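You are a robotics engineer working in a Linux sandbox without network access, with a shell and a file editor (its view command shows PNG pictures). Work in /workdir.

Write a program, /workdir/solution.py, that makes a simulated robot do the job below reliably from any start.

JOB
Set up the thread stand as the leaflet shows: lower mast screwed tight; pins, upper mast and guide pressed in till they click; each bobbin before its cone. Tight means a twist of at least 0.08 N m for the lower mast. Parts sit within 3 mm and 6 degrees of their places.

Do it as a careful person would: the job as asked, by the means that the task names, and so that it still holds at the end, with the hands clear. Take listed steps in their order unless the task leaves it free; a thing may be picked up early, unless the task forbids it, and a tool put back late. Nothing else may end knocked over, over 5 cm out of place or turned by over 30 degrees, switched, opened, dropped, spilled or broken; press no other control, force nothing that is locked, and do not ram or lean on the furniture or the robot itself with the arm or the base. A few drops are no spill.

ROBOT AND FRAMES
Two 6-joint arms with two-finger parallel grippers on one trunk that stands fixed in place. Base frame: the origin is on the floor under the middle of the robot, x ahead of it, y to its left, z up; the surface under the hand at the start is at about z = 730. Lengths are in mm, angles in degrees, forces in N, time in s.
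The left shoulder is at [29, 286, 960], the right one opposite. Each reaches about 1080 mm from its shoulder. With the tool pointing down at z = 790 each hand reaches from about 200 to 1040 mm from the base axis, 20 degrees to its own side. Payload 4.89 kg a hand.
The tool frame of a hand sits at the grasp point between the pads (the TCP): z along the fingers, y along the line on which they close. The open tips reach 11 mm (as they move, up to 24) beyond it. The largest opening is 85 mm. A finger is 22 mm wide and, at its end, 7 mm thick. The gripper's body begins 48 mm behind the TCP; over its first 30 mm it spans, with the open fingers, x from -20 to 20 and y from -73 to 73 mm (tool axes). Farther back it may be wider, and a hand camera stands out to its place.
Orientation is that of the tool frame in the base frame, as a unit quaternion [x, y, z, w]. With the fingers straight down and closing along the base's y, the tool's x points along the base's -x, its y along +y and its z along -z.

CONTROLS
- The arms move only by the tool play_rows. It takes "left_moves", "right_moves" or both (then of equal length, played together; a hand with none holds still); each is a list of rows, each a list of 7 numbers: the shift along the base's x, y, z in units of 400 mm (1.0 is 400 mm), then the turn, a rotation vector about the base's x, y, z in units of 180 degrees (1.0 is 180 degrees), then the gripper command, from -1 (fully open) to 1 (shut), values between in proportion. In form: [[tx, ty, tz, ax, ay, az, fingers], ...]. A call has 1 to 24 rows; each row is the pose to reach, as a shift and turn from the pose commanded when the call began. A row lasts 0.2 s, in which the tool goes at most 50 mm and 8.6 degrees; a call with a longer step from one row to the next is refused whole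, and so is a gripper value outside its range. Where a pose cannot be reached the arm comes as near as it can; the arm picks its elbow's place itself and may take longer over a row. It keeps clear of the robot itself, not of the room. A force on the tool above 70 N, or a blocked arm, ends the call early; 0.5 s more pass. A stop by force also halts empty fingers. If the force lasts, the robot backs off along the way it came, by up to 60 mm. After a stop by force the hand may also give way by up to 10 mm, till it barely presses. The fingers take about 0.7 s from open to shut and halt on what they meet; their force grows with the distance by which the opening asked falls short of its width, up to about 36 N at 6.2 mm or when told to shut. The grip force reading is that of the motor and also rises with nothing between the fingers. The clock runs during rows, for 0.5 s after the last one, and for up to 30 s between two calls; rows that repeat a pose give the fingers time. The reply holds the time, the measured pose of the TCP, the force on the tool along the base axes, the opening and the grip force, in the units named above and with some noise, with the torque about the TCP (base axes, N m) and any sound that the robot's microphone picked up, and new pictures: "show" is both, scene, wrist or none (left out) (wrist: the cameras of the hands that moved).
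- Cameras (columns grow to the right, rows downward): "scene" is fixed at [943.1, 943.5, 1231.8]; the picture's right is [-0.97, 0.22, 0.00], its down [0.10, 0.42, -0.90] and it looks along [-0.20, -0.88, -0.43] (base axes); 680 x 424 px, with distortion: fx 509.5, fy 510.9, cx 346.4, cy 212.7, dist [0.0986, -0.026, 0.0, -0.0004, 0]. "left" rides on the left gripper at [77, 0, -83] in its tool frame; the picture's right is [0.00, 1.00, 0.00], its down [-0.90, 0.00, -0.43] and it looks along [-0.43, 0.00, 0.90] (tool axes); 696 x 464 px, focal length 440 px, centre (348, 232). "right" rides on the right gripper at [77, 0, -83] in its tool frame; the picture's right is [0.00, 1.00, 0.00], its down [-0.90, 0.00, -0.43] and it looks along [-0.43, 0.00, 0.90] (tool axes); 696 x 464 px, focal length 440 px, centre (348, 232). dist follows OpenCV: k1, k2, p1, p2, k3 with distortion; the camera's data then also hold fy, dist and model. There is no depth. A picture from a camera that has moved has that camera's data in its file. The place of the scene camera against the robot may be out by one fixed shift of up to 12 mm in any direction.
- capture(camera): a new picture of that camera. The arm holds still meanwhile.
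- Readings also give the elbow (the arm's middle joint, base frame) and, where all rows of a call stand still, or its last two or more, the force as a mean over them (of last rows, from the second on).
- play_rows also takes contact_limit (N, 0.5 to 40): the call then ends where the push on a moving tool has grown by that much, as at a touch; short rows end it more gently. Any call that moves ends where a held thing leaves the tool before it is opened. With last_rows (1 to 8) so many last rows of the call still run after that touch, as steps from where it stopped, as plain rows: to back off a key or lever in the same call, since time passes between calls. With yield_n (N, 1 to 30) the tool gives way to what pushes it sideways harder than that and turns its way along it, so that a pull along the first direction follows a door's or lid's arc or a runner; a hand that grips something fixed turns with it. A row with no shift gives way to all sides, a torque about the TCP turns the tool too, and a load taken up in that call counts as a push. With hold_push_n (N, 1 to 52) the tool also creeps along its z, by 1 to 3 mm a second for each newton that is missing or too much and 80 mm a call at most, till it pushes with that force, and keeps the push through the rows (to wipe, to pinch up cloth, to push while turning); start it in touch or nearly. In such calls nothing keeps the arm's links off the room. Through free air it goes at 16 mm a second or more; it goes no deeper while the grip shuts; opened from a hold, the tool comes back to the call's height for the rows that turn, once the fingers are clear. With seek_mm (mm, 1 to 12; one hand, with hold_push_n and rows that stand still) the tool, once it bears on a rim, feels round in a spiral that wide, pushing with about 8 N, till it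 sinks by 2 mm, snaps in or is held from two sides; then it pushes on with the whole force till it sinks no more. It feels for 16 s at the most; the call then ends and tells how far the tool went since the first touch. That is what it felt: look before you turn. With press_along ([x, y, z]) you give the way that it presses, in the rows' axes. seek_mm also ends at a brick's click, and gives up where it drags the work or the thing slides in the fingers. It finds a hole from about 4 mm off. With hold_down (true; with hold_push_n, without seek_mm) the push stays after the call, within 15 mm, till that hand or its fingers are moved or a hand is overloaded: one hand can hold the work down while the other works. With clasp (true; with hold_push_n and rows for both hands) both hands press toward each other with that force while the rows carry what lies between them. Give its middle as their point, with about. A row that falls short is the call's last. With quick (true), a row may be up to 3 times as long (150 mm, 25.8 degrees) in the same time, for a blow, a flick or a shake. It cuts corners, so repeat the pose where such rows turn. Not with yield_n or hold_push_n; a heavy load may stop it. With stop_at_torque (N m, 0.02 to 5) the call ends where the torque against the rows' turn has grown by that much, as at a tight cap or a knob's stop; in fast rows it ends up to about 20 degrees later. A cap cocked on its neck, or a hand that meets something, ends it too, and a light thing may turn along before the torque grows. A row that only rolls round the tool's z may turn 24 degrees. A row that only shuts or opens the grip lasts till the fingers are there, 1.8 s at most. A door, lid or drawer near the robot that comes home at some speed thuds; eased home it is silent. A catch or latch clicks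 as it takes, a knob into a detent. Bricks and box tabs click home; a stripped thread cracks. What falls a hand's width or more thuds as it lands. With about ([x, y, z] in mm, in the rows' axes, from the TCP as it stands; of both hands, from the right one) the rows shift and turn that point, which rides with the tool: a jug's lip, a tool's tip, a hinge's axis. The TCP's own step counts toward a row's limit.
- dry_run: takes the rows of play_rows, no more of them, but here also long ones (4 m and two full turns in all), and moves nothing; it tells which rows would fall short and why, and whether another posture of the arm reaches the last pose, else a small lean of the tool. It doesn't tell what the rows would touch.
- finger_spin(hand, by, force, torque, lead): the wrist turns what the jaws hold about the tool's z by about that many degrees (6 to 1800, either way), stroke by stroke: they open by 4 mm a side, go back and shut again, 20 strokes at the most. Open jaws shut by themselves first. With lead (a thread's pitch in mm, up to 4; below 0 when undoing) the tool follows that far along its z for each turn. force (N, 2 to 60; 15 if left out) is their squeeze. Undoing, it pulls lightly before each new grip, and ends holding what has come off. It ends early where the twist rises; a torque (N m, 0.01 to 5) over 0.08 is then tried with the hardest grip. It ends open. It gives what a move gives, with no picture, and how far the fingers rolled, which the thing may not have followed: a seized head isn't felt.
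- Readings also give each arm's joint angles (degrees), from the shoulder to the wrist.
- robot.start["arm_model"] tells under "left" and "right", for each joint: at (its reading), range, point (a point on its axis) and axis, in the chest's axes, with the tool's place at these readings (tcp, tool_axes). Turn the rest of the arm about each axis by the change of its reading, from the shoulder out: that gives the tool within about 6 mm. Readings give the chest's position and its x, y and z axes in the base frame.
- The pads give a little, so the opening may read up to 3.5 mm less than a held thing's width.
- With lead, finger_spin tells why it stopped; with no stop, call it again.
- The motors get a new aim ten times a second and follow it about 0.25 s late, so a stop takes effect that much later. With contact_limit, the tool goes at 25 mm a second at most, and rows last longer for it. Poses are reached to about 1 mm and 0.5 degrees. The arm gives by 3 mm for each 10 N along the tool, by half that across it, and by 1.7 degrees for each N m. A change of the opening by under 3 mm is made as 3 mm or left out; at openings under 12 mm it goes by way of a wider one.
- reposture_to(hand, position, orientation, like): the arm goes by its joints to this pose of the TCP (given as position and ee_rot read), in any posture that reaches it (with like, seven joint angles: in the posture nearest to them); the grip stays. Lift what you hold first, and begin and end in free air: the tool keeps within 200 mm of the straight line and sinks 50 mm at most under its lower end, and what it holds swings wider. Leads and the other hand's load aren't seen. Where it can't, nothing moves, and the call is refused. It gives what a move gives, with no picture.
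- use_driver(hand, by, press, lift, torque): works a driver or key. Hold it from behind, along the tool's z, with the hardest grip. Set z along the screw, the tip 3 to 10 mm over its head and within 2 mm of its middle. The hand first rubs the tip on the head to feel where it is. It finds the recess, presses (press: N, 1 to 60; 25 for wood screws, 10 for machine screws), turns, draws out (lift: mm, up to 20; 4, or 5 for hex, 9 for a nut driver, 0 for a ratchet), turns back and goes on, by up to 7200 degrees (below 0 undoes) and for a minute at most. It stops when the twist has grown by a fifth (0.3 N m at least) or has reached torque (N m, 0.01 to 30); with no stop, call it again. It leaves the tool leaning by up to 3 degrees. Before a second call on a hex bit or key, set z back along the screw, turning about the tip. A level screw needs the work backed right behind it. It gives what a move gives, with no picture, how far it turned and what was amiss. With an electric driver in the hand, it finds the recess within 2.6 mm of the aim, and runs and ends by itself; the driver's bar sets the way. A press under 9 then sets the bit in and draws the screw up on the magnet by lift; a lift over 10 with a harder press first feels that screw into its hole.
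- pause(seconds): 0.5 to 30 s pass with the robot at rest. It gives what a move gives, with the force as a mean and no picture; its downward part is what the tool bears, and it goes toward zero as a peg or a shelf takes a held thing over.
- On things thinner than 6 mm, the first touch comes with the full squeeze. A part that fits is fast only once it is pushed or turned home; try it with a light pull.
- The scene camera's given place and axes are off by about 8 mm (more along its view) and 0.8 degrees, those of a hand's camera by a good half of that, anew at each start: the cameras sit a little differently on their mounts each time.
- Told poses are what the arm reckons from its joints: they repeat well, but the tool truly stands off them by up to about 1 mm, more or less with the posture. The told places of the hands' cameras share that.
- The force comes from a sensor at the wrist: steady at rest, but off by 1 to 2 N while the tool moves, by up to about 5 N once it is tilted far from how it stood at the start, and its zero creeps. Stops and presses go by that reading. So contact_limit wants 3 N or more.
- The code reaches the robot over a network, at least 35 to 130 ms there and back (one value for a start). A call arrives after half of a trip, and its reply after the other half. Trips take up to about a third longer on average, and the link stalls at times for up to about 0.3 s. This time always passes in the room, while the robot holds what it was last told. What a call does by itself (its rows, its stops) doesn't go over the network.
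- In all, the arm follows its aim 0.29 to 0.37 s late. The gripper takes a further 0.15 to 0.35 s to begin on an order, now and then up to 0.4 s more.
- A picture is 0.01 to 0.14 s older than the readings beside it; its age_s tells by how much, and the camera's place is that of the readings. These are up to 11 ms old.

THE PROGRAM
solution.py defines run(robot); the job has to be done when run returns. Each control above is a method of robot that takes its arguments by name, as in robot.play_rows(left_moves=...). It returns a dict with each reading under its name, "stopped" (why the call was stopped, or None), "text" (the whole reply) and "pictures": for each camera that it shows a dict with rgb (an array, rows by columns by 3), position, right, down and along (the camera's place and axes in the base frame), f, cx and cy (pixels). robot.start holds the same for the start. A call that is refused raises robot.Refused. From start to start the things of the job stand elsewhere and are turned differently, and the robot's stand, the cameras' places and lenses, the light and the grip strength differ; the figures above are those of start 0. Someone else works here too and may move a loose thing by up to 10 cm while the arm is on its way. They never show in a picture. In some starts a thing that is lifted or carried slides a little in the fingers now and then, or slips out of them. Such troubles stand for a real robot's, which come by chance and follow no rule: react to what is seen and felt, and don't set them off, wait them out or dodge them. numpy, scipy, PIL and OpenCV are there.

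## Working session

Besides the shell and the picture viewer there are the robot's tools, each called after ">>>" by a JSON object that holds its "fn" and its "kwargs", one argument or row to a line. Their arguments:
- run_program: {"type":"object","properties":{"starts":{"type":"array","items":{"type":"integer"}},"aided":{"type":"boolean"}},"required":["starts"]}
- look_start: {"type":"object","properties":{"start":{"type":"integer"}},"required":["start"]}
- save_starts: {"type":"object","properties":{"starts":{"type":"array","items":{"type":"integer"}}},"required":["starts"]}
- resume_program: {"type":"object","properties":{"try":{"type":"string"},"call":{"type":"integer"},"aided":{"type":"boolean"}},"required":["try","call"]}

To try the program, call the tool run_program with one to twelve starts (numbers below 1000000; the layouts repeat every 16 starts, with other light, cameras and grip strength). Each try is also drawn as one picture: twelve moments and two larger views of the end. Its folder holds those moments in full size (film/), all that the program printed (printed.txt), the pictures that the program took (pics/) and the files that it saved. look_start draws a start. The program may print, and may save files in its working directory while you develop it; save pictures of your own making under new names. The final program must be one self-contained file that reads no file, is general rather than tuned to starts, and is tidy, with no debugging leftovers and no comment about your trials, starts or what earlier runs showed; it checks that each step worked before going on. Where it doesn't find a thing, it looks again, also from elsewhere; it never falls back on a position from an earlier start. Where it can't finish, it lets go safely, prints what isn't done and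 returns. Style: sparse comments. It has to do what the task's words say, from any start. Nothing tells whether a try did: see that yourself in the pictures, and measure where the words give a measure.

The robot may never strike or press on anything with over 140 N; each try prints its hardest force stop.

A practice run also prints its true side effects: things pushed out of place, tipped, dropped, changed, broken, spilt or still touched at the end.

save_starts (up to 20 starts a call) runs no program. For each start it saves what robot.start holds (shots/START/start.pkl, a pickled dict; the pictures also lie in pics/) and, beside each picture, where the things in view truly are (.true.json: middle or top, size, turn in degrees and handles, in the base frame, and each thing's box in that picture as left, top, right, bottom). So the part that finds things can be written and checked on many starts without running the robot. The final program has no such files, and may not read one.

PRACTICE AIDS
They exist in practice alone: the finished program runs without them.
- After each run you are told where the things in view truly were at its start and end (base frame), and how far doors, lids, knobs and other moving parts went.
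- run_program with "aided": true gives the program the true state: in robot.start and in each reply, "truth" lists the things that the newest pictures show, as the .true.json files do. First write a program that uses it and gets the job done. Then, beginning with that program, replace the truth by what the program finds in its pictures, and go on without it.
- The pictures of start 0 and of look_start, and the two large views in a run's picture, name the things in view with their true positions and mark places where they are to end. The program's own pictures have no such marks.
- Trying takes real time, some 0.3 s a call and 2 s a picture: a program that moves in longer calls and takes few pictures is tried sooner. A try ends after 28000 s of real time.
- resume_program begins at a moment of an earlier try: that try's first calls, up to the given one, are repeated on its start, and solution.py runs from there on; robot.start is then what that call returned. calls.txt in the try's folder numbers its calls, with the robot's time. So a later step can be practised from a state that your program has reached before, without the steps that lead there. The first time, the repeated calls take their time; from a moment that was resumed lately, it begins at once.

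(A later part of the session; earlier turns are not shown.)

```bash
cd /workdir && cat src/30_arm.py src/40_room.py
```

```text
# ---------------------------------------------------------------- the robot

FINGERS_DOWN = turn(Y, 180)
CAMERA = shift(77.1, 0, -82.6) @ turn(Y, -25.4) @ turn(Z, 90)
WIDEST, PAD_HALF = 85, 11
UPPER_ARM, FOREARM, WRIST_ASIDE, WRIST_LINK, WRIST_TO_TCP = 425, 392, 134, 100, 242
SHOULDERS = {"left": np.array([60., 420, 960]), "right": np.array([60., -420, 960])}
ROW_MM, ROW_DEGREES, CALL_ROWS = 42, 8, 24
GIVE = 0.53                   # mm for each newton
STAND_OFF, SPARE = 70, 16     # how far back the hand takes its last look, and how much wider than a part it opens


class Lost(Exception):
    """A step went wrong in a way that a fresh look may mend."""


def tool_turn(yaw, tilt):
    """Fingers down, then tilted forward (the camera sinks), then turned about the vertical."""
    return turn(Z, yaw) @ turn(Y, -tilt) @ FINGERS_DOWN


def fingertip(opening):
    """How far the tips stand beyond the TCP: they swing on 57 mm links."""
    return 24 - 57.15 * (1 - np.cos(np.arcsin(opening / 114.3 - 0.103)))


def hand_balls(opening):
    """Balls (x, y, z, radius) in the tool frame that fill the gripper and its camera."""
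    y, z = opening / 2, fingertip(opening)
    finger = np.vstack([
        grid([-11, 0, 11], [y, y + 6.5], [z], [0]),
        grid([-7.5, 0, 7.5], [y + 3.5], z - np.arange(4, 36, 6), [3.5]),
        grid([-4, 4], [y + 7], z - np.arange(15, 46, 8), [6]),
        grid([-6, 6], [y + 22], [z - 48], [10]),
        grid([-13, 0, 13], [y / 2 + 9], [z / 2 - 50], [7]),
        grid([-14, -7, 0, 7, 14], [0, 10, 20], [-54], [6]),
        grid([0], [0, 18, 36, 42 + y / 4], [-68, -88], [21]),
    ])
    flange = np.c_[37 * SPINS[::2, :2, 0], np.tile([-86, 8], (12, 1))]
    trunk = grid([0], [0], [-112, -140, -175, -210], [44])
    camera = [[45, 0, -112, 14], [62, 0, -102, 14], [82, 0, -94, 32]]
    return np.vstack([finger, finger * [1, -1, 1, 1], flange, trunk, camera])


def posture(side, poses):
    """For tool poses (n, 4, 4): how near each is to the arm's limits (1 or more: beyond them),
    the last joint's angle, and balls (n, k, 4) that fill the wrist and forearm."""
    mirror = np.array([1, 1 if side == "left" else -1, 1])
    tcp, x, z = (poses[:, :3, 3] - SHOULDERS[side]) * mirror, poses[:, :3, 0] * mirror, poses[:, :3, 2] * mirror
    wrist = tcp - WRIST_TO_TCP * z
    pan = np.arctan2(wrist[:, 1], wrist[:, 0]) + np.arcsin(np.minimum(WRIST_ASIDE / norm(wrist[:, :2], axis=1), 1))
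    out = np.c_[np.cos(pan), np.sin(pan), 0 * pan]
    aside = np.cross(Z, out)
    link = unit(np.cross(z, aside))
    end = wrist - WRIST_LINK * link + WRIST_ASIDE * aside
    ahead, span = np.sum(end * out, 1), norm(end, axis=1)
    bend = np.arccos(np.clip((span ** 2 - UPPER_ARM ** 2 - FOREARM ** 2) / (2 * UPPER_ARM * FOREARM), -1, 1))
    lift = np.arctan2(ahead, end[:, 2]) - np.arctan2(FOREARM * np.sin(bend), UPPER_ARM + FOREARM * np.cos(bend))
    roll = np.degrees(np.arctan2(np.sum(np.cross(link, x) * z, 1), -np.sum(link * x, 1)))
    strain = np.max([(span - 740) / 72, (260 - ahead) / 150, (abs(roll) - 150) / 21,
                     (abs(np.sum(z * aside, 1)) - 0.7) / 0.23, 0 * span], axis=0)
    elbow = UPPER_ARM * (np.sin(lift)[:, None] * out + np.cos(lift)[:, None] * Z)
    middles = [wrist, wrist + 30 * link, end - WRIST_ASIDE * aside, end - 65 * aside, end, end + 30 * aside]
    middles += [end + f * (elbow - end) for f in (0.2, 0.4, 0.6)]
    middles = np.stack(middles, 1) * mirror + SHOULDERS[side]
    return strain, roll, np.concatenate([middles, np.full(middles.shape[:2] + (1,), 52.)], 2)


def line(start, goal, extra_turn=0):
    """Closely spaced poses from start to goal; extra_turn sends the hand the other way round."""
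    yaw = wrap(2 * np.degrees(np.arctan2(*Rotation.from_matrix(goal[:3, :3] @ start[:3, :3].T).as_quat()[2:])))
    rest = twist_between(start, pose(goal[:3, 3], turn(Z, -yaw)[:3, :3] @ goal[:3, :3]))
    yaw = np.radians(yaw + extra_turn)
    f = np.linspace(0, 1, 2 + int(max(norm(rest[:3]) / 10, np.hypot(yaw, norm(rest[3:])) / 0.06)))[:, None]
    poses = np.tile(start, (len(f), 1, 1))
    poses[:, :3, :3] = (Rotation.from_rotvec(f * yaw * Z) * Rotation.from_rotvec(f * rest[3:])).as_matrix() @ start[:3, :3]
    poses[:, :3, 3] += f * rest[:3]
    return poses


def paced(path, step):
    """Poses for rows along a path (its start left out), easing in and out."""
    twists = [twist_between(A, B) for A, B in zip(path, path[1:])]
    effort = np.cumsum([0] + [max(norm(t[:3]) / step, np.degrees(norm(t[3:])) / ROW_DEGREES, 1e-6) for t in twists])
    pace = np.ones(int(np.ceil(effort[-1])))
    if len(pace) > 2:
        pace = np.r_[0.5, pace[1:], 0.5]
    spots = np.interp(np.cumsum(pace)[:-1] / pace.sum() * effort[-1], effort, np.arange(len(path)))
    return [twisted(path[int(s)], s % 1 * twists[int(s)]) for s in spots] + [path[-1]]


class Hand:
    def __init__(self, robot, side):
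        self.robot, self.side = robot, side
        self.mount = np.eye(4)      # the camera's true pose in its told one
        self.bias = np.zeros(6)     # the tool's pose by the last picture, less that by the readings
        self.calibrated = self.clicked = False
        self.load = None
        self.fingers = WIDEST
        self.note(robot.start)

    def note(self, reply, aim=None):
        """Takes in a reply. pose is where the tool is; aim is where it is told to be, and lies beyond in a push."""
        self.reply = reply
        self.clicked |= any(line.startswith("heard") and ("snap" in line or "click" in line) for line in reply["text"].splitlines())
        self.opening = reply[self.side + "_opening"]
        self.pose = twisted(pose(reply[self.side + "_position"], Rotation.from_quat(reply[self.side + "_ee_rot"]).as_matrix()), self.bias)
        self.aim = self.pose if aim is None or reply["stopped"] else aim
        return reply

    def play(self, poses, **options):
        """Plays the poses as rows. Returns why they were stopped, or None."""
        for first in range(0, len(poses), CALL_ROWS):
            chunk = poses[first:first + CALL_ROWS]
            rows = [[*(twist_between(self.aim, T) / np.repeat([400, np.pi], 3)).tolist(), 1 - 2 * self.fingers / WIDEST] for T in chunk]
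            try:
                self.note(self.robot.play_rows(**{self.side + "_moves": rows}, **options), None if "hold_push_n" in options else chunk[-1])
            except self.robot.Refused as refusal:
                raise Lost(f"a move was refused: {refusal}")
            if self.load and self.opening < self.load.width - 5:
                self.load = None
                raise Lost("it slipped out of the fingers")
            if self.reply["stopped"]:
                break
        return self.reply["stopped"]

    def follow(self, poses):
        """Moves through free air and lets the arm settle. If it meets something, it goes back a little."""
        trail = [self.aim] + poses
        stopped = self.play(poses + poses[-1:])
        if stopped:
            here = np.argmin([norm(twist_between(T, self.pose) * np.repeat([1, 200], 3)) for T in trail])
            self.play(paced(line(self.aim, trail[max(here - 2, 0)]), 15))
        if stopped or norm(self.pose[:3, 3] - poses[-1][:3, 3]) > 6:
            raise Lost(f"the {self.side} arm fell short of its pose ({stopped})")

    def move(self, goal, step=15):
        self.follow(paced(line(self.aim, goal), step))

    def feel(self, by, force, step=2.5, first=0):
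        """Shifts the aim slowly by this much, after a first small jump. True if the tool met something on the way."""
        poses = paced(line(moved(self.aim, first), moved(self.aim, first + by)), step)
        return bool(self.play(poses + poses[-1:], contact_limit=force))

    def push_down(self, way, force):
        """Lowers the tool by way and on, so that it pushes with this force on what stops it there or before."""
        self.feel((self.pose[2, 3] - self.aim[2, 3] - way - GIVE * force - 1) * Z, force, 1.5 if way < 20 else 5)

    def relax(self):
        if norm(self.aim[:3, 3] - self.pose[:3, 3]) > 2:
            self.play([moved(self.aim, self.pose[:3, 3] - self.aim[:3, 3])])

    def set_fingers(self, opening):
        self.fingers = float(min(opening, WIDEST))
        if opening:
            self.load = None
        if abs(self.fingers - self.opening) > 3:
            self.play([self.aim])

    def back_off(self):
        self.relax()
        if self.fingers < 1 < self.opening:
            self.set_fingers(self.opening + SPARE)
        self.move(self.aim @ shift(z=-STAND_OFF), 12)

    def load_pose(self):
        return self.pose @ self.load.inside

    def balls(self, poses, opening=None, load=None):
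        """Balls (n, k, 4) that fill hand, load and forearm at these poses."""
        own = hand_balls(max(self.opening, self.fingers) if opening is None else opening)
        if load is not None:
            own = np.vstack([own, load])
        middles = np.einsum("nij,kj->nki", poses[:, :3, :3], own[:, :3]) + poses[:, None, :3, 3]
        radii = np.broadcast_to(own[:, 3:], middles.shape[:2] + (1,))
        return np.concatenate([np.concatenate([middles, radii], 2), posture(self.side, poses)[2]], 1)

    def snap(self):
        view = View(self.robot.capture(camera=self.side)["pictures"][self.side], self)
        self.bias += twist_between(self.pose, view.tool)
        self.pose = self.aim = view.tool
        return view


# ---------------------------------------------------------------- keeping clear

def clearance(balls, solids):
    """For balls (n, k, 4): the least gap to the solids, one figure for each of the n."""
    gap = np.full(balls.shape[:2], 60.)
    for place, (hx, hy, hz) in solids:
        reach = np.abs(place[:3, :3]) @ [hx, hy or hx, hz] + 30
        near = np.all(np.abs(balls[..., :3] - place[:3, 3]) < reach + balls[..., 3:], 2)
        p = np.abs((balls[near, :3] - place[:3, 3]) @ place[:3, :3])
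        q = p - [hx, hy, hz] if hy else np.c_[norm(p[:, :2], axis=1) - hx, p[:, 2] - hz]
        gap[near] = np.minimum(gap[near], norm(np.maximum(q, 0), axis=1) + np.minimum(q.max(1), 0) - balls[near, 3])
    return gap.min(1)


def furniture(mat):
    """The robot's own mount, the walls, and the leaflet that stands behind the mat."""
    solids = [box(-200, 170, -590, 590, 700, 802)] + [(pose(shoulder - 40 * Z), (85, 0, 125)) for shoulder in SHOULDERS.values()]
    solids += [box(-2000, 2000, 500, 900, -100, 1500, mat), box(1400, 1800, -2000, 2000, -100, 1500, mat)]
    return solids + [box(-195, 195, 250, 400, -20, 110, mat), box(-213, 213, 0, 302, -25, 2, mat @ shift(0, 171, -8) @ turn(X, 60))]


def lifted(hand, T, height):
    """T raised to this height, and drawn in towards the shoulder if the arm could not reach it there."""
    T = moved(T, max(0, height - T[2, 3]) * Z)
    inward = unit((SHOULDERS[hand.side] - T[:3, 3]) * [1, 1, 0])
    options = np.array([moved(T, d * inward) for d in (0, 20, 40, 70, 100, 150, -40, -80)])
    return options[np.argmin(np.maximum(posture(hand.side, options)[0], 0.8))]


def swung(hand, path, drawn_in):
    """The path bent so that the wrist swings round the shoulder, drawn in by so much half way."""
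    wrist = (path[:, :2, 3] - WRIST_TO_TCP * path[:, :2, 2] - SHOULDERS[hand.side][:2]) @ [1, 1j]
    f = np.linspace(0, 1, len(path))
    radius = abs(wrist[0]) * (1 - f) + abs(wrist[-1]) * f - drawn_in * np.sin(np.pi * f)
    bent = radius * np.exp(1j * (np.angle(wrist[0]) * (1 - f) + np.angle(wrist[-1]) * f)) - wrist
    path = path.copy()
    path[:, :2, 3] += np.c_[bent.real, bent.imag]
    return path


def route(hand, goal, solids, lowest):
    """The lowest free way to goal (up, across, down) as poses for rows."""
    load = None if hand.load is None else hand.load.balls()

    def gaps(poses):
        return clearance(hand.balls(np.array(poses), load=load), solids)

    def workable(path):
        strain, roll, _ = posture(hand.side, path)
        return strain.max() < max(1, strain[0] + 0.02) and np.abs(np.diff(roll)).max() < 40

    start_gap, goal_gap = gaps([hand.aim, goal])
    low = max(lowest, min(hand.aim[2, 3], goal[2, 3]))
    for margin in (20, 8, 2):
        for height in np.arange(low, 1180, 25):
            a, b = lifted(hand, hand.aim, height), lifted(hand, goal, height)
            straight = [line(a, b, extra) for extra in (0, 360, -360)]
            for across in filter(workable, straight + [swung(hand, p, d) for d in (0, 90, -70) for p in straight]):
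                legs = [line(hand.aim, a), across, line(b, goal)]
                path = np.concatenate(legs)
                away = norm(path[:, None, :3, 3] - [hand.aim[:3, 3], goal[:3, 3]], axis=2)
                wanted = np.minimum(margin, np.min([start_gap - 2, goal_gap - 2] + away * 0.08, 1))
                if workable(path) and np.all(gaps(path) >= wanted):
                    legs = [paced(leg, 30 if hand.load else ROW_MM) for leg in legs if np.ptp(leg, axis=0).max() > 1e-6]
                    return [T for leg in legs for T in leg + leg[-1:]] or [goal]
    raise Lost(f"no free way for the {hand.side} hand")


def viewpoints(hand, point, distance, solids, yaw=None, tilt=-15):
    """Free tool poses that have point in view, those first that come nearest to this yaw and tilt."""
    options = grid(np.arange(-180, 180, 15), [-28, -15, 0, 15, 30, 45], [0.8, 1, 1.25])
    poses = np.array([tool_turn((yaw or 0) + dy, t) for dy, t, _ in options])
    sight = CAMERA[:3, :3] @ unit(np.array([0, -0.1, 1]))
    poses[:, :3, 3] = point - distance * options[:, 2:] * (poses[:, :3, :3] @ sight) - poses[:, :3, :3] @ CAMERA[:3, 3]
    strain, roll, _ = posture(hand.side, poses)
    turning = abs(roll - posture(hand.side, hand.aim[None])[1]) / 150 if yaw is None else abs(options[:, 0]) / 60
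    cost = turning + abs(options[:, 1] - tilt) / 15 + 5 * abs(options[:, 2] - 1) + strain
    poses = poses[[i for i in np.argsort(cost) if strain[i] < 0.85][:120]]
    return poses[clearance(hand.balls(poses, WIDEST), solids) > 20] if len(poses) else poses


def grips(kind):
    """Ways to hold a part, the plainest first: a cost, and the tool's poses in the part's frame all round its axis."""
    options = [(abs(tilt - 2) / 20 + less / 4 + lower / 12, tilt, kind.depth - less, kind.hold - lower)
               for tilt in (*range(-60, 61, 10), -75, 75, -90) for less in (0, 2, 4, 7, 10, 12, 14, 16) if kind.depth - less > -4.5
               for lower in ((0, 22, 44) if kind.rack and abs(tilt) > 55 else (0,))]
    for cost, tilt, depth, hold in sorted(options):
        yield cost, SPINS @ shift(z=hold) @ tool_turn(0, tilt) @ shift(z=depth - fingertip(kind.width))


def stance(hand, kind, place, grasps, rise, ground, solids):
    """For each grasp on a part at place: how awkward it is to come in, and to lift the part by rise (inf: not at all)."""
    tools = place @ grasps
    poses = np.array([tools @ shift(z=-d) for d in np.linspace(0, STAND_OFF, 4)] + [shift(z=h) @ tools for h in (rise / 2, rise + 10)])
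    strain = posture(hand.side, poses.reshape(-1, 4, 4))[0].reshape(len(poses), -1).max(0)
    cost = np.where(strain < 0.9, 2 * strain ** 2, np.inf)
    fine = np.flatnonzero(strain < 0.9)
    if len(fine):
        cost[fine[clearance(hand.balls(tools[fine], kind.width + 8), ground + solids_of([(kind.shape, place)])) < 1.5]] = np.inf
        fine = np.flatnonzero(np.isfinite(cost))
    if len(fine):
        gap = clearance(hand.balls(poses[:, fine].reshape(-1, 4, 4), kind.width + SPARE), solids).reshape(len(poses), -1).min(0)
        cost[fine] += np.where(gap > 2.5, 3 * np.maximum(1 - gap / 16, 0) ** 2, np.inf)
    return cost
```

```bash
cd /workdir && cat src/50_vision.py
```

```text
# ---------------------------------------------------------------- seeing

class View:
    def __init__(self, picture, hand):
        self.picture, self.hand, self.opening = picture, hand, hand.opening
        axes = Rotation.from_matrix(np.c_[picture["right"], picture["down"], picture["along"]]).as_matrix()
        self.told = pose(picture["position"], axes)
        self.tool = self.told @ inv(CAMERA)
        self.lens = np.array([[picture["f"], 0, picture["cx"]], [0, picture["f"], picture["cy"]], [0, 0, 1]])
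        self.maps = {}

    @property
    def camera(self):
        return self.told @ self.hand.mount

    def project(self, points):
        camera = self.camera
        q = (points - camera[:3, 3]) @ camera[:3, :3]
        return np.clip(q[..., :2] / np.maximum(q[..., 2:], 1), -1.5, 1.5) * self.lens[0, 0] + self.lens[:2, 2]

    def map(self, name):
        if name not in self.maps:
            self.maps[name] = self.unhidden(name == "around load") if name in ("open", "around load") else self.filtered(name)
        return self.maps[name]

    def read(self, name, pixels):
        flat = np.float32(pixels).reshape(-1, pixels.shape[-2], 2)
        values = cv2.remap(self.map(name), flat, None, cv2.INTER_LINEAR)
        return values.reshape(pixels.shape[:-1] + values.shape[2:])

    def sees(self, points):
        return self.read("open", self.project(points)) > 0.9

    def unhidden(self, holding):
        """1 where the fingers don't hide the scene."""
        mask = np.zeros(self.picture["rgb"].shape[:2], np.float32)
        mask[4:-4, 4:-4] = 1
        y, z = self.opening / 2, fingertip(self.opening)
        back = 6 if holding else -12
        for block in (grid([back, 12], [y - 0.5, y + 14], [z + 1, z - 50]),
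                      grid([back, 14], [y + 6, y + 36], [z - 38, z - 60]),
                      np.r_[grid([back * 1.7, 20], [y + 14], [z - 34]), grid([back * 1.7, 20], [y / 2 + 4], [-60])]):
            for side in (-1, 1):
                corners = self.project(apply(self.tool, block * [1, side, 1]))
                cv2.fillConvexPoly(mask, cv2.convexHull(np.int32(corners)), 0)
        return mask

    def filtered(self, name):
        rgb = cv2.GaussianBlur(np.float32(self.picture["rgb"]), (0, 0), 0.7)
        if name == "tone":
            return np.sqrt(rgb + 4)
        if name == "gilt":
            return cv2.morphologyEx((rgb[..., 0] + rgb[..., 1]) / 2 - rgb[..., 2], cv2.MORPH_TOPHAT, np.ones((11, 11))) / 40
        r, g, b = cv2.split(np.log(rgb + 6))
        if name == "colour":
            return cv2.merge([g, r - g, b - g])
        lit = np.clip((b - np.median(b) + 0.3) / 0.5, 0, 1)
        warm, cool = np.percentile((b - r)[lit > 0.5], (25, 96))
        return lit * np.clip((b - r - warm) / max(cool - warm, 0.3), 0, 1)


def match_edges(view, shape, T, reach, held, screens):
    """Looks across each edge of the shape at pose T for the picture's edge (for the gilding: its line).
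    Returns the points, the pixels a millimetre's move of each would make, the misses in pixels and the strengths."""
    camera = view.camera
    points, ways = shape.outline(apply(inv(T), camera[:3, 3]))
    points, ways = apply(T, points), ways @ T[:3, :3].T
    pixels = view.project(points)
    keep = (view.read("around load" if held else "open", pixels) > 0.9) & in_sight(points, camera[:3, 3], screens)
    points, ways, pixels = points[keep], ways[keep], pixels[keep]
    if not len(points):
        return points, points, np.zeros(0), np.zeros(0)
    along = unit(view.project(points + 0.1 * ways) - pixels)
    across = along[:, ::-1] * [1, -1]
    offsets = np.arange(-reach - 1, reach + 1.1, 0.5)
    probes = pixels[:, None] + offsets[:, None] * across[:, None]
    if shape is BASE_GILDING:
        signal = sum(view.read("gilt", probes + d * along[:, None]) for d in (-1, 0, 1)) / 3
        signal = (signal[:, :-2] + signal[:, 1:-1] + signal[:, 2:]) / 3
    elif shape is MAT_EDGES:
        blue = view.read("blue", probes)
        signal = 8 * abs(blue[:, 2:] - blue[:, :-2])
    else:
        tone = sum(view.read("tone", probes + d * along[:, None]) for d in (-1, 0, 1)) / 3
        signal = norm(tone[:, 2:] - tone[:, :-2], axis=2) / 0.6
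    before, middle, after, offsets = signal[:, :-2], signal[:, 1:-1], signal[:, 2:], offsets[2:-2]
    peaks = np.where((middle >= before) & (middle > after), middle / (middle + 1), 0)
    pick = np.arange(len(points)), np.argmax(peaks * np.exp(-0.5 * (offsets / reach) ** 2), 1)
    bow = np.maximum(2 * middle[pick] - before[pick] - after[pick], 1e-6)
    miss = offsets[pick[1]] + np.clip(0.25 * (after[pick] - before[pick]) / bow, -0.25, 0.25)
    pull = np.stack([np.sum((view.project(points + 0.1 * d) - pixels) * across, 1) for d in (X, Y, Z)], 1) / 0.1
    return points, pull, miss, np.minimum(2 * peaks[pick], 1)


def fit(shape, T, views, leeway, reaches=(5, 4, 3, 2, 2), screens=(), pivot=0, held=False, hand=None):
    """Draws the shape from pose T onto the views' edges. leeway: how far it may be off along and about x, y, z (of the
    tool if held, else of the base frame), turning at the height pivot. With a hand, its camera's mount is fitted too.
    Returns the pose and the share of its edges that the pictures bear out."""
    frame = views[0].tool[:3, :3] if held else np.eye(3)
    spread = np.r_[leeway[:3], np.radians(leeway[3:])]
    prior = np.zeros((12, 12))
    prior[:6, :6] = np.kron(np.eye(2), frame.T) / spread[:, None]
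    prior[6:, 6:] = np.diag(np.repeat([1 / 5, 1 / 0.01] if hand else [1e4, 1e4], 3))
    start = now = T @ shift(z=pivot)
    for reach in reaches:
        rows, misses, strengths = [], [], []
        for view in views:
            points, pull, miss, strength = match_edges(view, shape, now @ shift(z=-pivot), reach, held, screens)
            axes, eye = view.camera[:3, :3], view.camera[:3, 3]
            rows.append(np.c_[pull, np.cross(points - now[:3, 3], pull), -pull @ axes, -np.cross(points - eye, pull) @ axes])
            misses.append(miss)
            strengths.append(strength)
        if sum(map(len, rows)) < 12:
            return T, 0
        rows, misses, strengths = np.vstack(rows), np.concatenate(misses), np.concatenate(strengths)
        back = prior @ np.r_[twist_between(now, start), twist_between(hand.mount, np.eye(4)) if hand else np.zeros(6)]
        step = np.zeros(12)
        for slack in (reach, reach / 2, reach / 4, reach / 4):
            weights = strengths / (1 + ((misses - rows @ step) / slack) ** 2) / 2
            step = np.linalg.solve(rows.T * weights @ rows + prior.T @ prior, rows.T * weights @ misses + prior.T @ back)
        now = twisted(now, step[:6])
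        if hand:
            hand.mount = hand.mount @ twisted(np.eye(4), step[6:])
    return now @ shift(z=-pivot), np.mean(strengths * np.exp(-0.5 * (misses - rows @ step) ** 2))


class Plan:
    """The views drawn onto level planes over a frame, in square cells; rows run along its y.
    Edges that the earlier plan has too count for less."""
    PAD = 80

    def __init__(self, views, frame, half, cell, earlier=None):
        self.views, self.frame, self.half, self.cell, self.earlier = views, frame, np.array(half), cell, earlier
        self.size = tuple(int(2 * h / cell) + 1 for h in half)
        self.slices = {}

    def place(self, spot):
        return self.frame @ shift(*np.array(spot) * self.cell - self.half)

    def draw(self, view, name, height=0):
        warp = view.lens @ (inv(view.camera) @ self.place((0, 0)) @ shift(z=height))[:3, [0, 1, 3]] * [self.cell, self.cell, 1]
        return cv2.warpPerspective(view.map(name), warp, self.size, flags=cv2.INTER_LINEAR | cv2.WARP_INVERSE_MAP)

    def match(self, name, level, pattern, reach, yaws):
        """Slides and turns pattern(x, y) over the mean of a map, less level. Returns the best pose."""
        seen = [self.draw(view, "open") for view in self.views]
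        plan = sum(s * (np.minimum(self.draw(v, name), 1) - level) for s, v in zip(seen, self.views)) / np.maximum(sum(seen), 1)
        x, y = np.meshgrid(*[np.arange(-(reach // self.cell), reach // self.cell + 1) * self.cell] * 2)
        found = []
        for yaw in yaws:
            c, s = turn(Z, yaw)[:2, 0]
            match = cv2.filter2D(plan, -1, np.float32(pattern(c * x + s * y, c * y - s * x)), borderType=cv2.BORDER_CONSTANT)
            found.append((match.max(), cv2.minMaxLoc(match)[3], yaw))
        _, spot, yaw = max(found)
        return self.place(spot) @ turn(Z, yaw)

    def edges(self, height):
        """The edges on which the views agree at this height, as vectors of twice the gradient's angle."""
        if height not in self.slices:
            total, count = 0, 0.5
            for view in self.views:
                seen, tone = cv2.erode(self.draw(view, "open", height), None), self.draw(view, "tone", height)
                gx, gy = cv2.Sobel(tone, -1, 1, 0, scale=1 / 8), cv2.Sobel(tone, -1, 0, 1, scale=1 / 8)
                a, b = (gx * gx - gy * gy) @ np.ones(3, np.float32), (gx * gy) @ np.full(3, 2, np.float32)
                total, count = total + np.array([a, b]) * (seen / (cv2.magnitude(a, b) + 0.2)), count + seen
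            self.slices[height] = now = np.pad(total / count, ((0, 0), (self.PAD,) * 2, (self.PAD,) * 2))
            if self.earlier:
                now *= 1 - 0.7 * np.clip(np.sum(now * self.earlier.edges(height), 0) / (np.sum(now * now, 0) + 1e-4), 0, 1)
        return self.slices[height]

    def points(self):
        return apply(self.frame, grid(*(np.arange(n) * self.cell - h for n, h in zip(self.size, self.half)), [0]))

    def candidates(self, shape, rests, allowed, count):
        """The poses, each one of the rests slid over the plan, at which the shape's outline from above fits best."""
        scores = np.zeros((len(rests), *self.size[::-1]), np.float32)
        for score, rest in zip(scores, rests):
            points, ways = shape.outline(apply(inv(rest), 3000 * Z))
            points, ways = apply(rest, points), ways @ rest[:3, :3].T
            level = abs(ways[:, 2]) < 0.75
            for (x, y, z), way in zip(points[level], ways[level]):
                i, j = self.PAD + round(y / self.cell), self.PAD + round(x / self.cell)
                a, b = self.edges(4 * round(z / 4))[:, i:i + self.size[1], j:j + self.size[0]]
                twice = 2 * np.arctan2(way[1], way[0])
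                cv2.scaleAdd(a, -np.cos(twice) / level.sum(), score, score)
                cv2.scaleAdd(b, -np.sin(twice) / level.sum(), score, score)
        best = scores.max(0) * allowed.reshape(self.size).T
        peaks = np.argwhere((best == cv2.dilate(best, np.ones((11, 11)))) & (best > 0.08))
        peaks = peaks[np.argsort(-best[tuple(peaks.T)])][:count]
        return [self.place((j, i)) @ rests[scores[:, i, j].argmax()] for i, j in peaks]


def facing_robot(T):
    """T or T turned half round, whichever has its y point away from the robot."""
    return T if T[:2, 1] @ T[:2, 3] > 0 else T @ turn(Z, 180)


def find_mat(views):
    def pattern(x, y):
        beyond = np.maximum(abs(x) - 422, abs(y) - 157)
        inside, around = beyond < 0, (beyond > 0) & (beyond < 40)
        return inside / inside.sum() - around / around.sum()

    plan = Plan(views, shift(630, 0, TABLE_Z + MAT_HEIGHT), (560, 1100), 10)
    return facing_robot(plan.match("blue", 0.3, pattern, 540, range(0, 180, 2)))


def find_base(view, mat):
    def pattern(x, y):
        off = np.min([abs(np.maximum(abs(x) - 117.5, abs(y) - 67.5))] + [abs(np.hypot(x - u, y) - 8.25) for u in ROW], 0)
        line, halo = np.exp(-(off / 2.5) ** 2), np.exp(-(off / 9) ** 2)
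        return line / line.sum() - halo / halo.sum()

    base = Plan([view], mat @ shift(z=BASE_HEIGHT), (330, 250), 2).match("gilt", 0, pattern, 150, range(-90, 90, 2))
    return fit(BASE_GILDING, base, [view], (10, 10, 10, 1, 1, 3), (8, 6, 4, 3, 2))


def resting(shape, tilt, yaw_step, ground):
    """Poses of a shape with this tilt that touch the height ground, its middle over the origin."""
    T = turn(X, tilt) @ shift(*-shape.middle)
    lowest = min(apply(T @ p.place, np.c_[0 * p.radii, side * p.radii, p.heights])[:, 2].min() for p in shape.pieces for side in (-1, 1))
    return [turn(Z, yaw) @ moved(T, (ground - lowest) * Z) for yaw in range(0, 360, yaw_step)]


def best_views(kind, T, views, screens=(), share=0.55):
    """The nearest six of the views that show at least this share of a part."""
    body = apply(T, kind.shape.balls[:, :3])
    showing = [view for view in views if view.sees(body).mean() > share
               and np.mean(view.sees(body) & in_sight(body, view.camera[:3, 3], screens)) > share]
    return sorted(showing, key=lambda view: norm(view.camera[:3, 3] - T[:3, 3]))[:6]


def colour_match(kind, T, views, bare):
    """How well the colour at T, against that of the nearest bare points of the mat, suits this kind: 1 if none suits better."""
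    bare = bare[np.argsort(norm(bare - T[:3, 3], axis=1))]
    body, colours = apply(T, kind.shape.balls[:, :3]), []
    for view in views:
        own, around = (view.read("colour", view.project(points[view.sees(points)][:300].tolist() + [T[:3, 3]])) for points in (body, bare))
        colours.append(np.median(own, 0) - np.median(around, 0))
    known = [kind.colour] + [other.colour for other, _ in STEPS]
    misfit = np.sum(((np.median(colours, 0) - known) / [0.8, 0.4, 0.5]) ** 2, 1)
    return np.exp(0.25 * (misfit.min() - misfit[0]))
```

```bash
cd /workdir && cat src/60_job.py
```

```text
# ---------------------------------------------------------------- knowing the table

SURVEY = ((-360, -70), (-360, 130), (-120, 100), (120, 100), (360, 130), (360, -70), (120, -90), (-120, -90))


def beyond(frame, half, points):
    """How far the points lie outside the rectangle with these half sizes."""
    return np.max(abs(apply(inv(frame), points)[:, :2]) - half, 1)


class Bench:
    """What stands where, and the looking that keeps this up to date."""

    def __init__(self, robot):
        self.robot = robot
        self.hands = [Hand(robot, side) for side in SHOULDERS]
        self.hand = self.mat = self.stand = self.first_plan = None
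        self.parts = [Part(kind) for kind, _ in STEPS]
        self.racks, self.misses = [], []

    def missing(self):
        held = [hand.load.part for hand in self.hands if hand.load]
        return [part for part in self.parts if part.pose is None and part not in held]

    def things(self, but=None):
        things = [(part.kind.shape, part.pose) for part in self.parts if part.pose is not None and part is not but]
        if self.stand is not None:
            things += [(STUD, self.stand @ shift(0, STUD_Y))] + [(PEG, self.stand @ shift(x, PEG_Y)) for x in ROW]
        return things + self.racks

    def screens(self, but=None):
        """What may hide something from the camera."""
        load = self.hand.load
        return self.things(but) + ([(load.part.kind.shape, self.hand.load_pose())] if load else [])

    def ground(self):
        """The table, the mat and the stand's base."""
        solids = [box(-2000, 2000, -2000, 2000, -100, -MAT_HEIGHT, self.mat), box(-430, 430, -165, 165, -20, 0, self.mat)]
        return solids + ([] if self.stand is None else [box(-123, 123, -73, 73, -BASE_HEIGHT, 0, self.stand)])

    def obstacles(self, hand, but=None):
        solids = furniture(self.mat) + solids_of(self.things(but))
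        other = self.hands[hand is self.hands[0]]
        if hand is self.hand:
            solids += [(pose(b[:3]), (b[3] + 15, 0, b[3] + 15)) for b in other.balls(other.pose[None])[0] if b[3] > 20]
        return solids

    def travel(self, goal, hand=None):
        """An empty hand crosses above everything; a load goes as low as is free, unless a part is unaccounted for."""
        hand = hand or self.hand
        lowest = self.mat[2, 3] + 170
        if norm(goal[:3, 3] - hand.pose[:3, 3]) < 60:
            lowest = 0
        elif hand.load:
            lowest = self.mat[2, 3] + 110 + hand.load.hold if self.missing() else 0
        hand.follow(route(hand, goal, self.ground() + self.obstacles(hand), lowest))

    def look(self, point, distance, **wishes):
        """A view of point from about this distance, in a list that is empty if the hand can't get one."""
        solids = self.obstacles(self.hand) + [box(-2000, 2000, -2000, 2000, -20, 120, self.mat)]
        for goal in viewpoints(self.hand, point, distance, solids, **wishes)[:4]:
            try:
                self.travel(goal)
                return [self.hand.snap()]
            except Lost:
                continue
        return []

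    def survey(self, spots, distance=390, tilt=-28):
        return [view for x, y in spots for view in self.look(apply(self.mat, [x, y, 0]), distance, tilt=tilt)]

    def park(self, hand):
        """Draws the hand in and swings it outwards until it is well away from the mat."""
        side = 1 if hand.side == "left" else -1
        for swing in range(-15, 76, 15):
            goal = shift(*SHOULDERS[hand.side]) @ turn(Z, side * swing) @ shift(400, 0, 170) @ FINGERS_DOWN
            x, y, _ = apply(inv(self.mat), goal[:3, 3])
            if np.hypot(max(abs(x) - 450, 0), max(abs(y - 50) - 230, 0)) > 330:
                break
        if norm(goal[:3, 3] - hand.pose[:3, 3]) > 20:
            self.travel(goal, hand)

    def use(self, hand):
        if hand is not self.hand:
            self.park(self.hands[hand is self.hands[0]])
            self.hand = hand
        if self.stand is not None and not hand.calibrated:
            self.calibrate(self.survey(((-130, 50), (130, 50), (0, -100))))

    def move_stand(self, stand):
        for part in self.parts:
            if part.seated:
                part.pose = stand @ inv(self.stand) @ part.pose
        self.stand = stand

    def check_stand(self, view):
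        """Refines the stand's pose by a view. False if the view doesn't show it there."""
        stand, support = fit(BASE_GILDING, self.stand, [view], (1.5, 1.5, 0.3, 0.02, 0.02, 0.3), (8, 6, 4, 3, 2), self.screens())
        print("  stand %.2f" % support, (stand[:3, 3] - self.stand[:3, 3]).round(1), end="")  #D
        if support > 0.6:
            self.move_stand(stand)
        return support > 0.6

    def find_stand(self):
        """Finds the stand anew, from high above."""
        for view in self.survey([apply(inv(self.mat), self.stand[:3, 3])[:2]], 450):
            stand, support = find_base(view, self.mat)
            if support > 0.4:
                yaw = wrap(2 * (heading(stand[:3, 0]) - heading(self.stand[:3, 0]))) / 2
                self.move_stand(pose([*stand[:2, 3], self.stand[2, 3]], (turn(Z, yaw) @ self.stand)[:3, :3]))
                if self.check_stand(view):
                    return
        raise Lost("the stand is not where it was")

    def calibrate(self, views):
        """Finds how the camera truly sits on the hand, from views of the base's gilding from all round."""
        middle = self.stand[:3, 3]
        outward = heading(middle - SHOULDERS[self.hand.side])
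        for yaw, tilt, distance in ((140, 15, 280), (70, -15, 300), (0, 30, 300), (-70, -15, 300), (-140, 15, 280)):
            views += self.look(middle, distance, yaw=outward + yaw, tilt=tilt)
        stand, support = fit(BASE_GILDING, self.stand, views, (10, 10, 5, 0.05, 0.05, 2), (12, 10, 8, 6, 4, 3, 2, 2),
                             self.things(), hand=self.hand)
        print("calib", self.hand.side, len(views), round(support, 2), stand[:3, 3].round(1), round(heading(stand[:3, 0]), 2))  #D
        if support < 0.5:
            self.hand.mount = np.eye(4)
            raise Lost(f"the {self.hand.side} camera doesn't see the base well")
        self.move_stand(stand)
        self.hand.calibrated = True

    def get_bearings(self):
        """Finds the mat and the base, looking farther afield if need be, and then the parts."""
        views = [View(self.robot.start["pictures"][hand.side], hand) for hand in self.hands]
        self.mat = find_mat(views)
        for afield in ([], [(600, 600), (650, 100)], [(650, -100), (600, -600)], [(350, 800), (850, 300)]):
            spots = [np.array([x, y, TABLE_Z]) for x, y in afield]
            middle = np.mean(spots, 0) if spots else self.mat[:3, 3]
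            self.use(min(self.hands, key=lambda hand: norm(SHOULDERS[hand.side] - middle)))
            views += [view for spot in spots for view in self.look(spot, 520)]
            self.mat = find_mat(views)
            above = self.survey([(0, 0)], 500)
            views += above
            self.mat = find_mat(views)
            stand, support = find_base(above[0], self.mat) if above else (None, 0)
            if support > 0.55:
                break
        else:
            raise Lost("the base is nowhere in sight")
        self.stand = facing_robot(stand)
        views = above + self.survey(SURVEY)
        self.calibrate(views)
        self.mat[2, 3] = self.stand[2, 3] - BASE_HEIGHT
        self.mat = fit(MAT_EDGES, self.mat, views, (15, 15, 0.01, 0.01, 0.01, 3), (24, 16, 12, 8, 5, 3))[0]
        print("mat", (inv(self.stand) @ self.mat)[:3, 3].round(1))  #D
        self.spot(views)
        if self.missing():
            self.search()

    def level(self, kind, T):
        """T set to stand or lie flat on the table, mat or base if it nearly does so, else None."""
        middle = apply(T, kind.shape.middle)
        for tilt in (0, kind.lying):
            if abs(angle(T[:3, 2], Z) - tilt) < (3 if kind.shape.size > 40 else 9):
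                for top in self.mat[2, 3] + np.array([-MAT_HEIGHT, 0, BASE_HEIGHT]):
                    rest = turn(Z, heading(np.cross(Z, T[:3, 2]) if tilt and kind is not GUIDE else T[:3, 0])) @ resting(kind.shape, tilt, 360, top)[0]
                    if abs(apply(rest, kind.shape.middle)[2] - middle[2]) < 2.5:
                        return moved(rest, middle * [1, 1, 0])

    def refit(self, part, T, views, reaches=(5, 4, 3, 2, 2)):
        """A loose part's pose near T by these views, and how well they bear it out."""
        kind, screens = part.kind, self.screens(part)
        flat = self.level(kind, T)
        if flat is None:
            return fit(kind.shape, T, views, (3, 3, 3, 5, 5, 5), reaches, screens, kind.shape.middle[2])
        if kind.rack and T[2, 2] > 0.9:
            return fit(kind.shape, T, views, (3, 3, 0.3, 1.5, 1.5, 3), reaches, screens)
        return fit(kind.shape, flat, views, (3, 3, 0.3, 0.1, 0.1, 3), reaches, screens, kind.shape.middle[2])

    def guesses(self, plan, kind, fallen):
        """Likely poses of a part: standing or leaning over an edge and, if asked, fallen."""
        points = plan.points()
        off_mat, off_base = beyond(self.mat, (430, 165), points), beyond(self.stand, (123, 73), points)
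        x, y, _ = apply(inv(self.mat), points).T
        free = (abs(x) > 215) | (y < 172)
        for part in self.parts:
            if part.pose is not None and not part.seated:
                free &= norm((points - apply(part.pose, part.kind.shape.middle))[:, :2], axis=1) > 10
        shape, fine = kind.shape, 3 if kind is GUIDE else 360
        grounds = [(0, (off_mat < 6) & (off_base > -6), off_base), (-MAT_HEIGHT, off_mat > -12, off_mat), (BASE_HEIGHT, off_base < 6, None)]
        for ground, region, off_step in grounds[:3 if fallen else 1 if kind is GUIDE else 2]:
            tries = [(shape, resting(shape, 0, fine, ground), region)]
            if kind.rack and not ground:
                tries.append((Shape(*shape.pieces, *kind.rack.pieces), resting(shape, 0, fine, ground), region))
            if shape.size < 35 and off_step is not None and (fallen or ground):
                leaning = resting(shape, 18, 90, ground) + resting(shape, 33, 90, ground)
                tries.append((shape, leaning, region & (off_step < 20)))
            if fallen:
                tries.append((shape, resting(shape, kind.lying, int(np.clip(240 / shape.size, 3, 12)), ground), region))
            for outline, rests, allowed in tries:
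                yield from plan.candidates(outline, rests, allowed & free, 12 if kind.rack else 6)

    def sightings(self, plan, kind, fallen):
        """The poses at which the plan's views show this kind's shape, each with its support and those views."""
        for T in self.guesses(plan, kind, fallen):
            near = best_views(kind, T, plan.views)
            screens = self.things() + [(kind.rack, T)] * bool(kind.rack and T[2, 2] > 0.9)
            T, support = fit(kind.shape, T, near, (4, 4, 3, 6, 6, 4), (5, 4, 3, 2), screens, kind.shape.middle[2])
            if support > 0.55 and T[2, 2] < 0.7 and kind.width < 22:
                # The mat's rim and label can pass for a small lying part, but they did so from the outset.
                before = fit(kind.shape, T, best_views(kind, T, self.first_plan.views), np.ones(6), (3, 2))[1]
                support *= np.interp(support - before, (0.1, 0.35), (0.72, 1.12))
            support *= 0.9 ** sum(norm(apply(T, kind.shape.middle) - miss) < 15 for miss in self.misses)
            if support > 0.55:
                yield T, support, near

    def has_room(self, kind, T):
        """Could a part be at T, given the ground and the things already found?"""
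        balls = kind.shape.balls_at(T)[:, None]
        others = [(part.kind.shape, part.pose) for part in self.parts if part.pose is not None] + ([] if kind.rack else self.racks)
        gaps = clearance(balls, solids_of(others))
        return gaps.min() > -2.5 and np.median(gaps) > 3 and clearance(balls, self.ground()).min() > -4.5

    def spot(self, views, least=0.66):
        """Finds missing parts in the views, by outline and colour; the best-seen get first claim on a place."""
        bare = apply(self.mat, grid(np.arange(-410, 411, 12), np.arange(-145, 146, 12), [0]))
        bare = bare[beyond(self.stand, (123, 73), bare) > 10]
        for fallen in (False, True):
            plan = Plan(views, self.mat @ shift(0, 45), (500, 270), 2, self.first_plan if fallen else None)
            self.first_plan = self.first_plan or plan
            found, seen = [], {}
            for kind in dict.fromkeys(part.kind for part in self.missing()):
                if kind.shape not in seen:
                    seen[kind.shape] = list(self.sightings(plan, kind, fallen))
                found += [(support * colour_match(kind, T, near, bare), kind, T, near) for T, support, near in seen[kind.shape]]
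            for score, kind, T, near in sorted(found, key=lambda f: -f[0]):
                part = next((part for part in self.missing() if part.kind is kind), None)
                if part and score > (least if fallen else 0.76) and self.has_room(kind, T):
                    part.pose = self.refit(part, T, near)[0]
                    self.hand.reply["time_s"] < 70 and score > 0.72 or print("  spot", kind.name, round(score, 2), apply(inv(self.mat), apply(part.pose, kind.shape.middle)).round(), round(angle(part.pose[:3, 2], Z)))  #D
                    if kind.rack and T[2, 2] > 0.9 and all(norm(T[:2, 3] - R[:2, 3]) > 10 for _, R in self.racks):
                        self.racks.append((kind.rack, aligned(part.pose, Z)))

    def review(self, views, but=None):
        """Checks the loose parts against the views; one that is not where it was becomes missing."""
        for part in self.parts:
            if part.pose is None or part.seated or part is but:
                continue
            if near := best_views(part.kind, part.pose, views, self.screens(part), 0.7):
                T, support = self.refit(part, part.pose, near, (6, 4, 3, 2, 2))
                if support < 0.51:
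                    print("  GONE", part.kind.name, round(support, 2), apply(inv(self.mat), part.pose[:3, 3]).round())  #D
                    self.miss(part)
                elif len(near) > 1:
                    part.pose = T

    def glance(self, but=None):
        """A view from where the hand is, which also shows whether any other part has been moved."""
        view = self.hand.snap()
        self.review([view], but)
        return view

    def miss(self, part):
        """Notes that the part was not found where it was thought to be."""
        self.misses.append(apply(part.pose, part.kind.shape.middle))
        part.pose = None

    def search(self, point=None):
        """Looks for what is missing: round point if one is given, then all over the mat, then aslant."""
        rounds = [(SURVEY, 390, -28, 0.66), (SURVEY, 330, 15, 0.56)]
        if point is not None:
            middle = apply(inv(self.mat), point)[:2]
            rounds.insert(0, (middle + [(-90, -50), (90, -50), (0, 90)], 330, -28, 0.7))
        views = []
        for spots, distance, tilt, least in rounds:
            views += self.survey(spots, distance, tilt)
            self.review(views)
            self.spot(views, least)
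            if not self.missing():
                break
```

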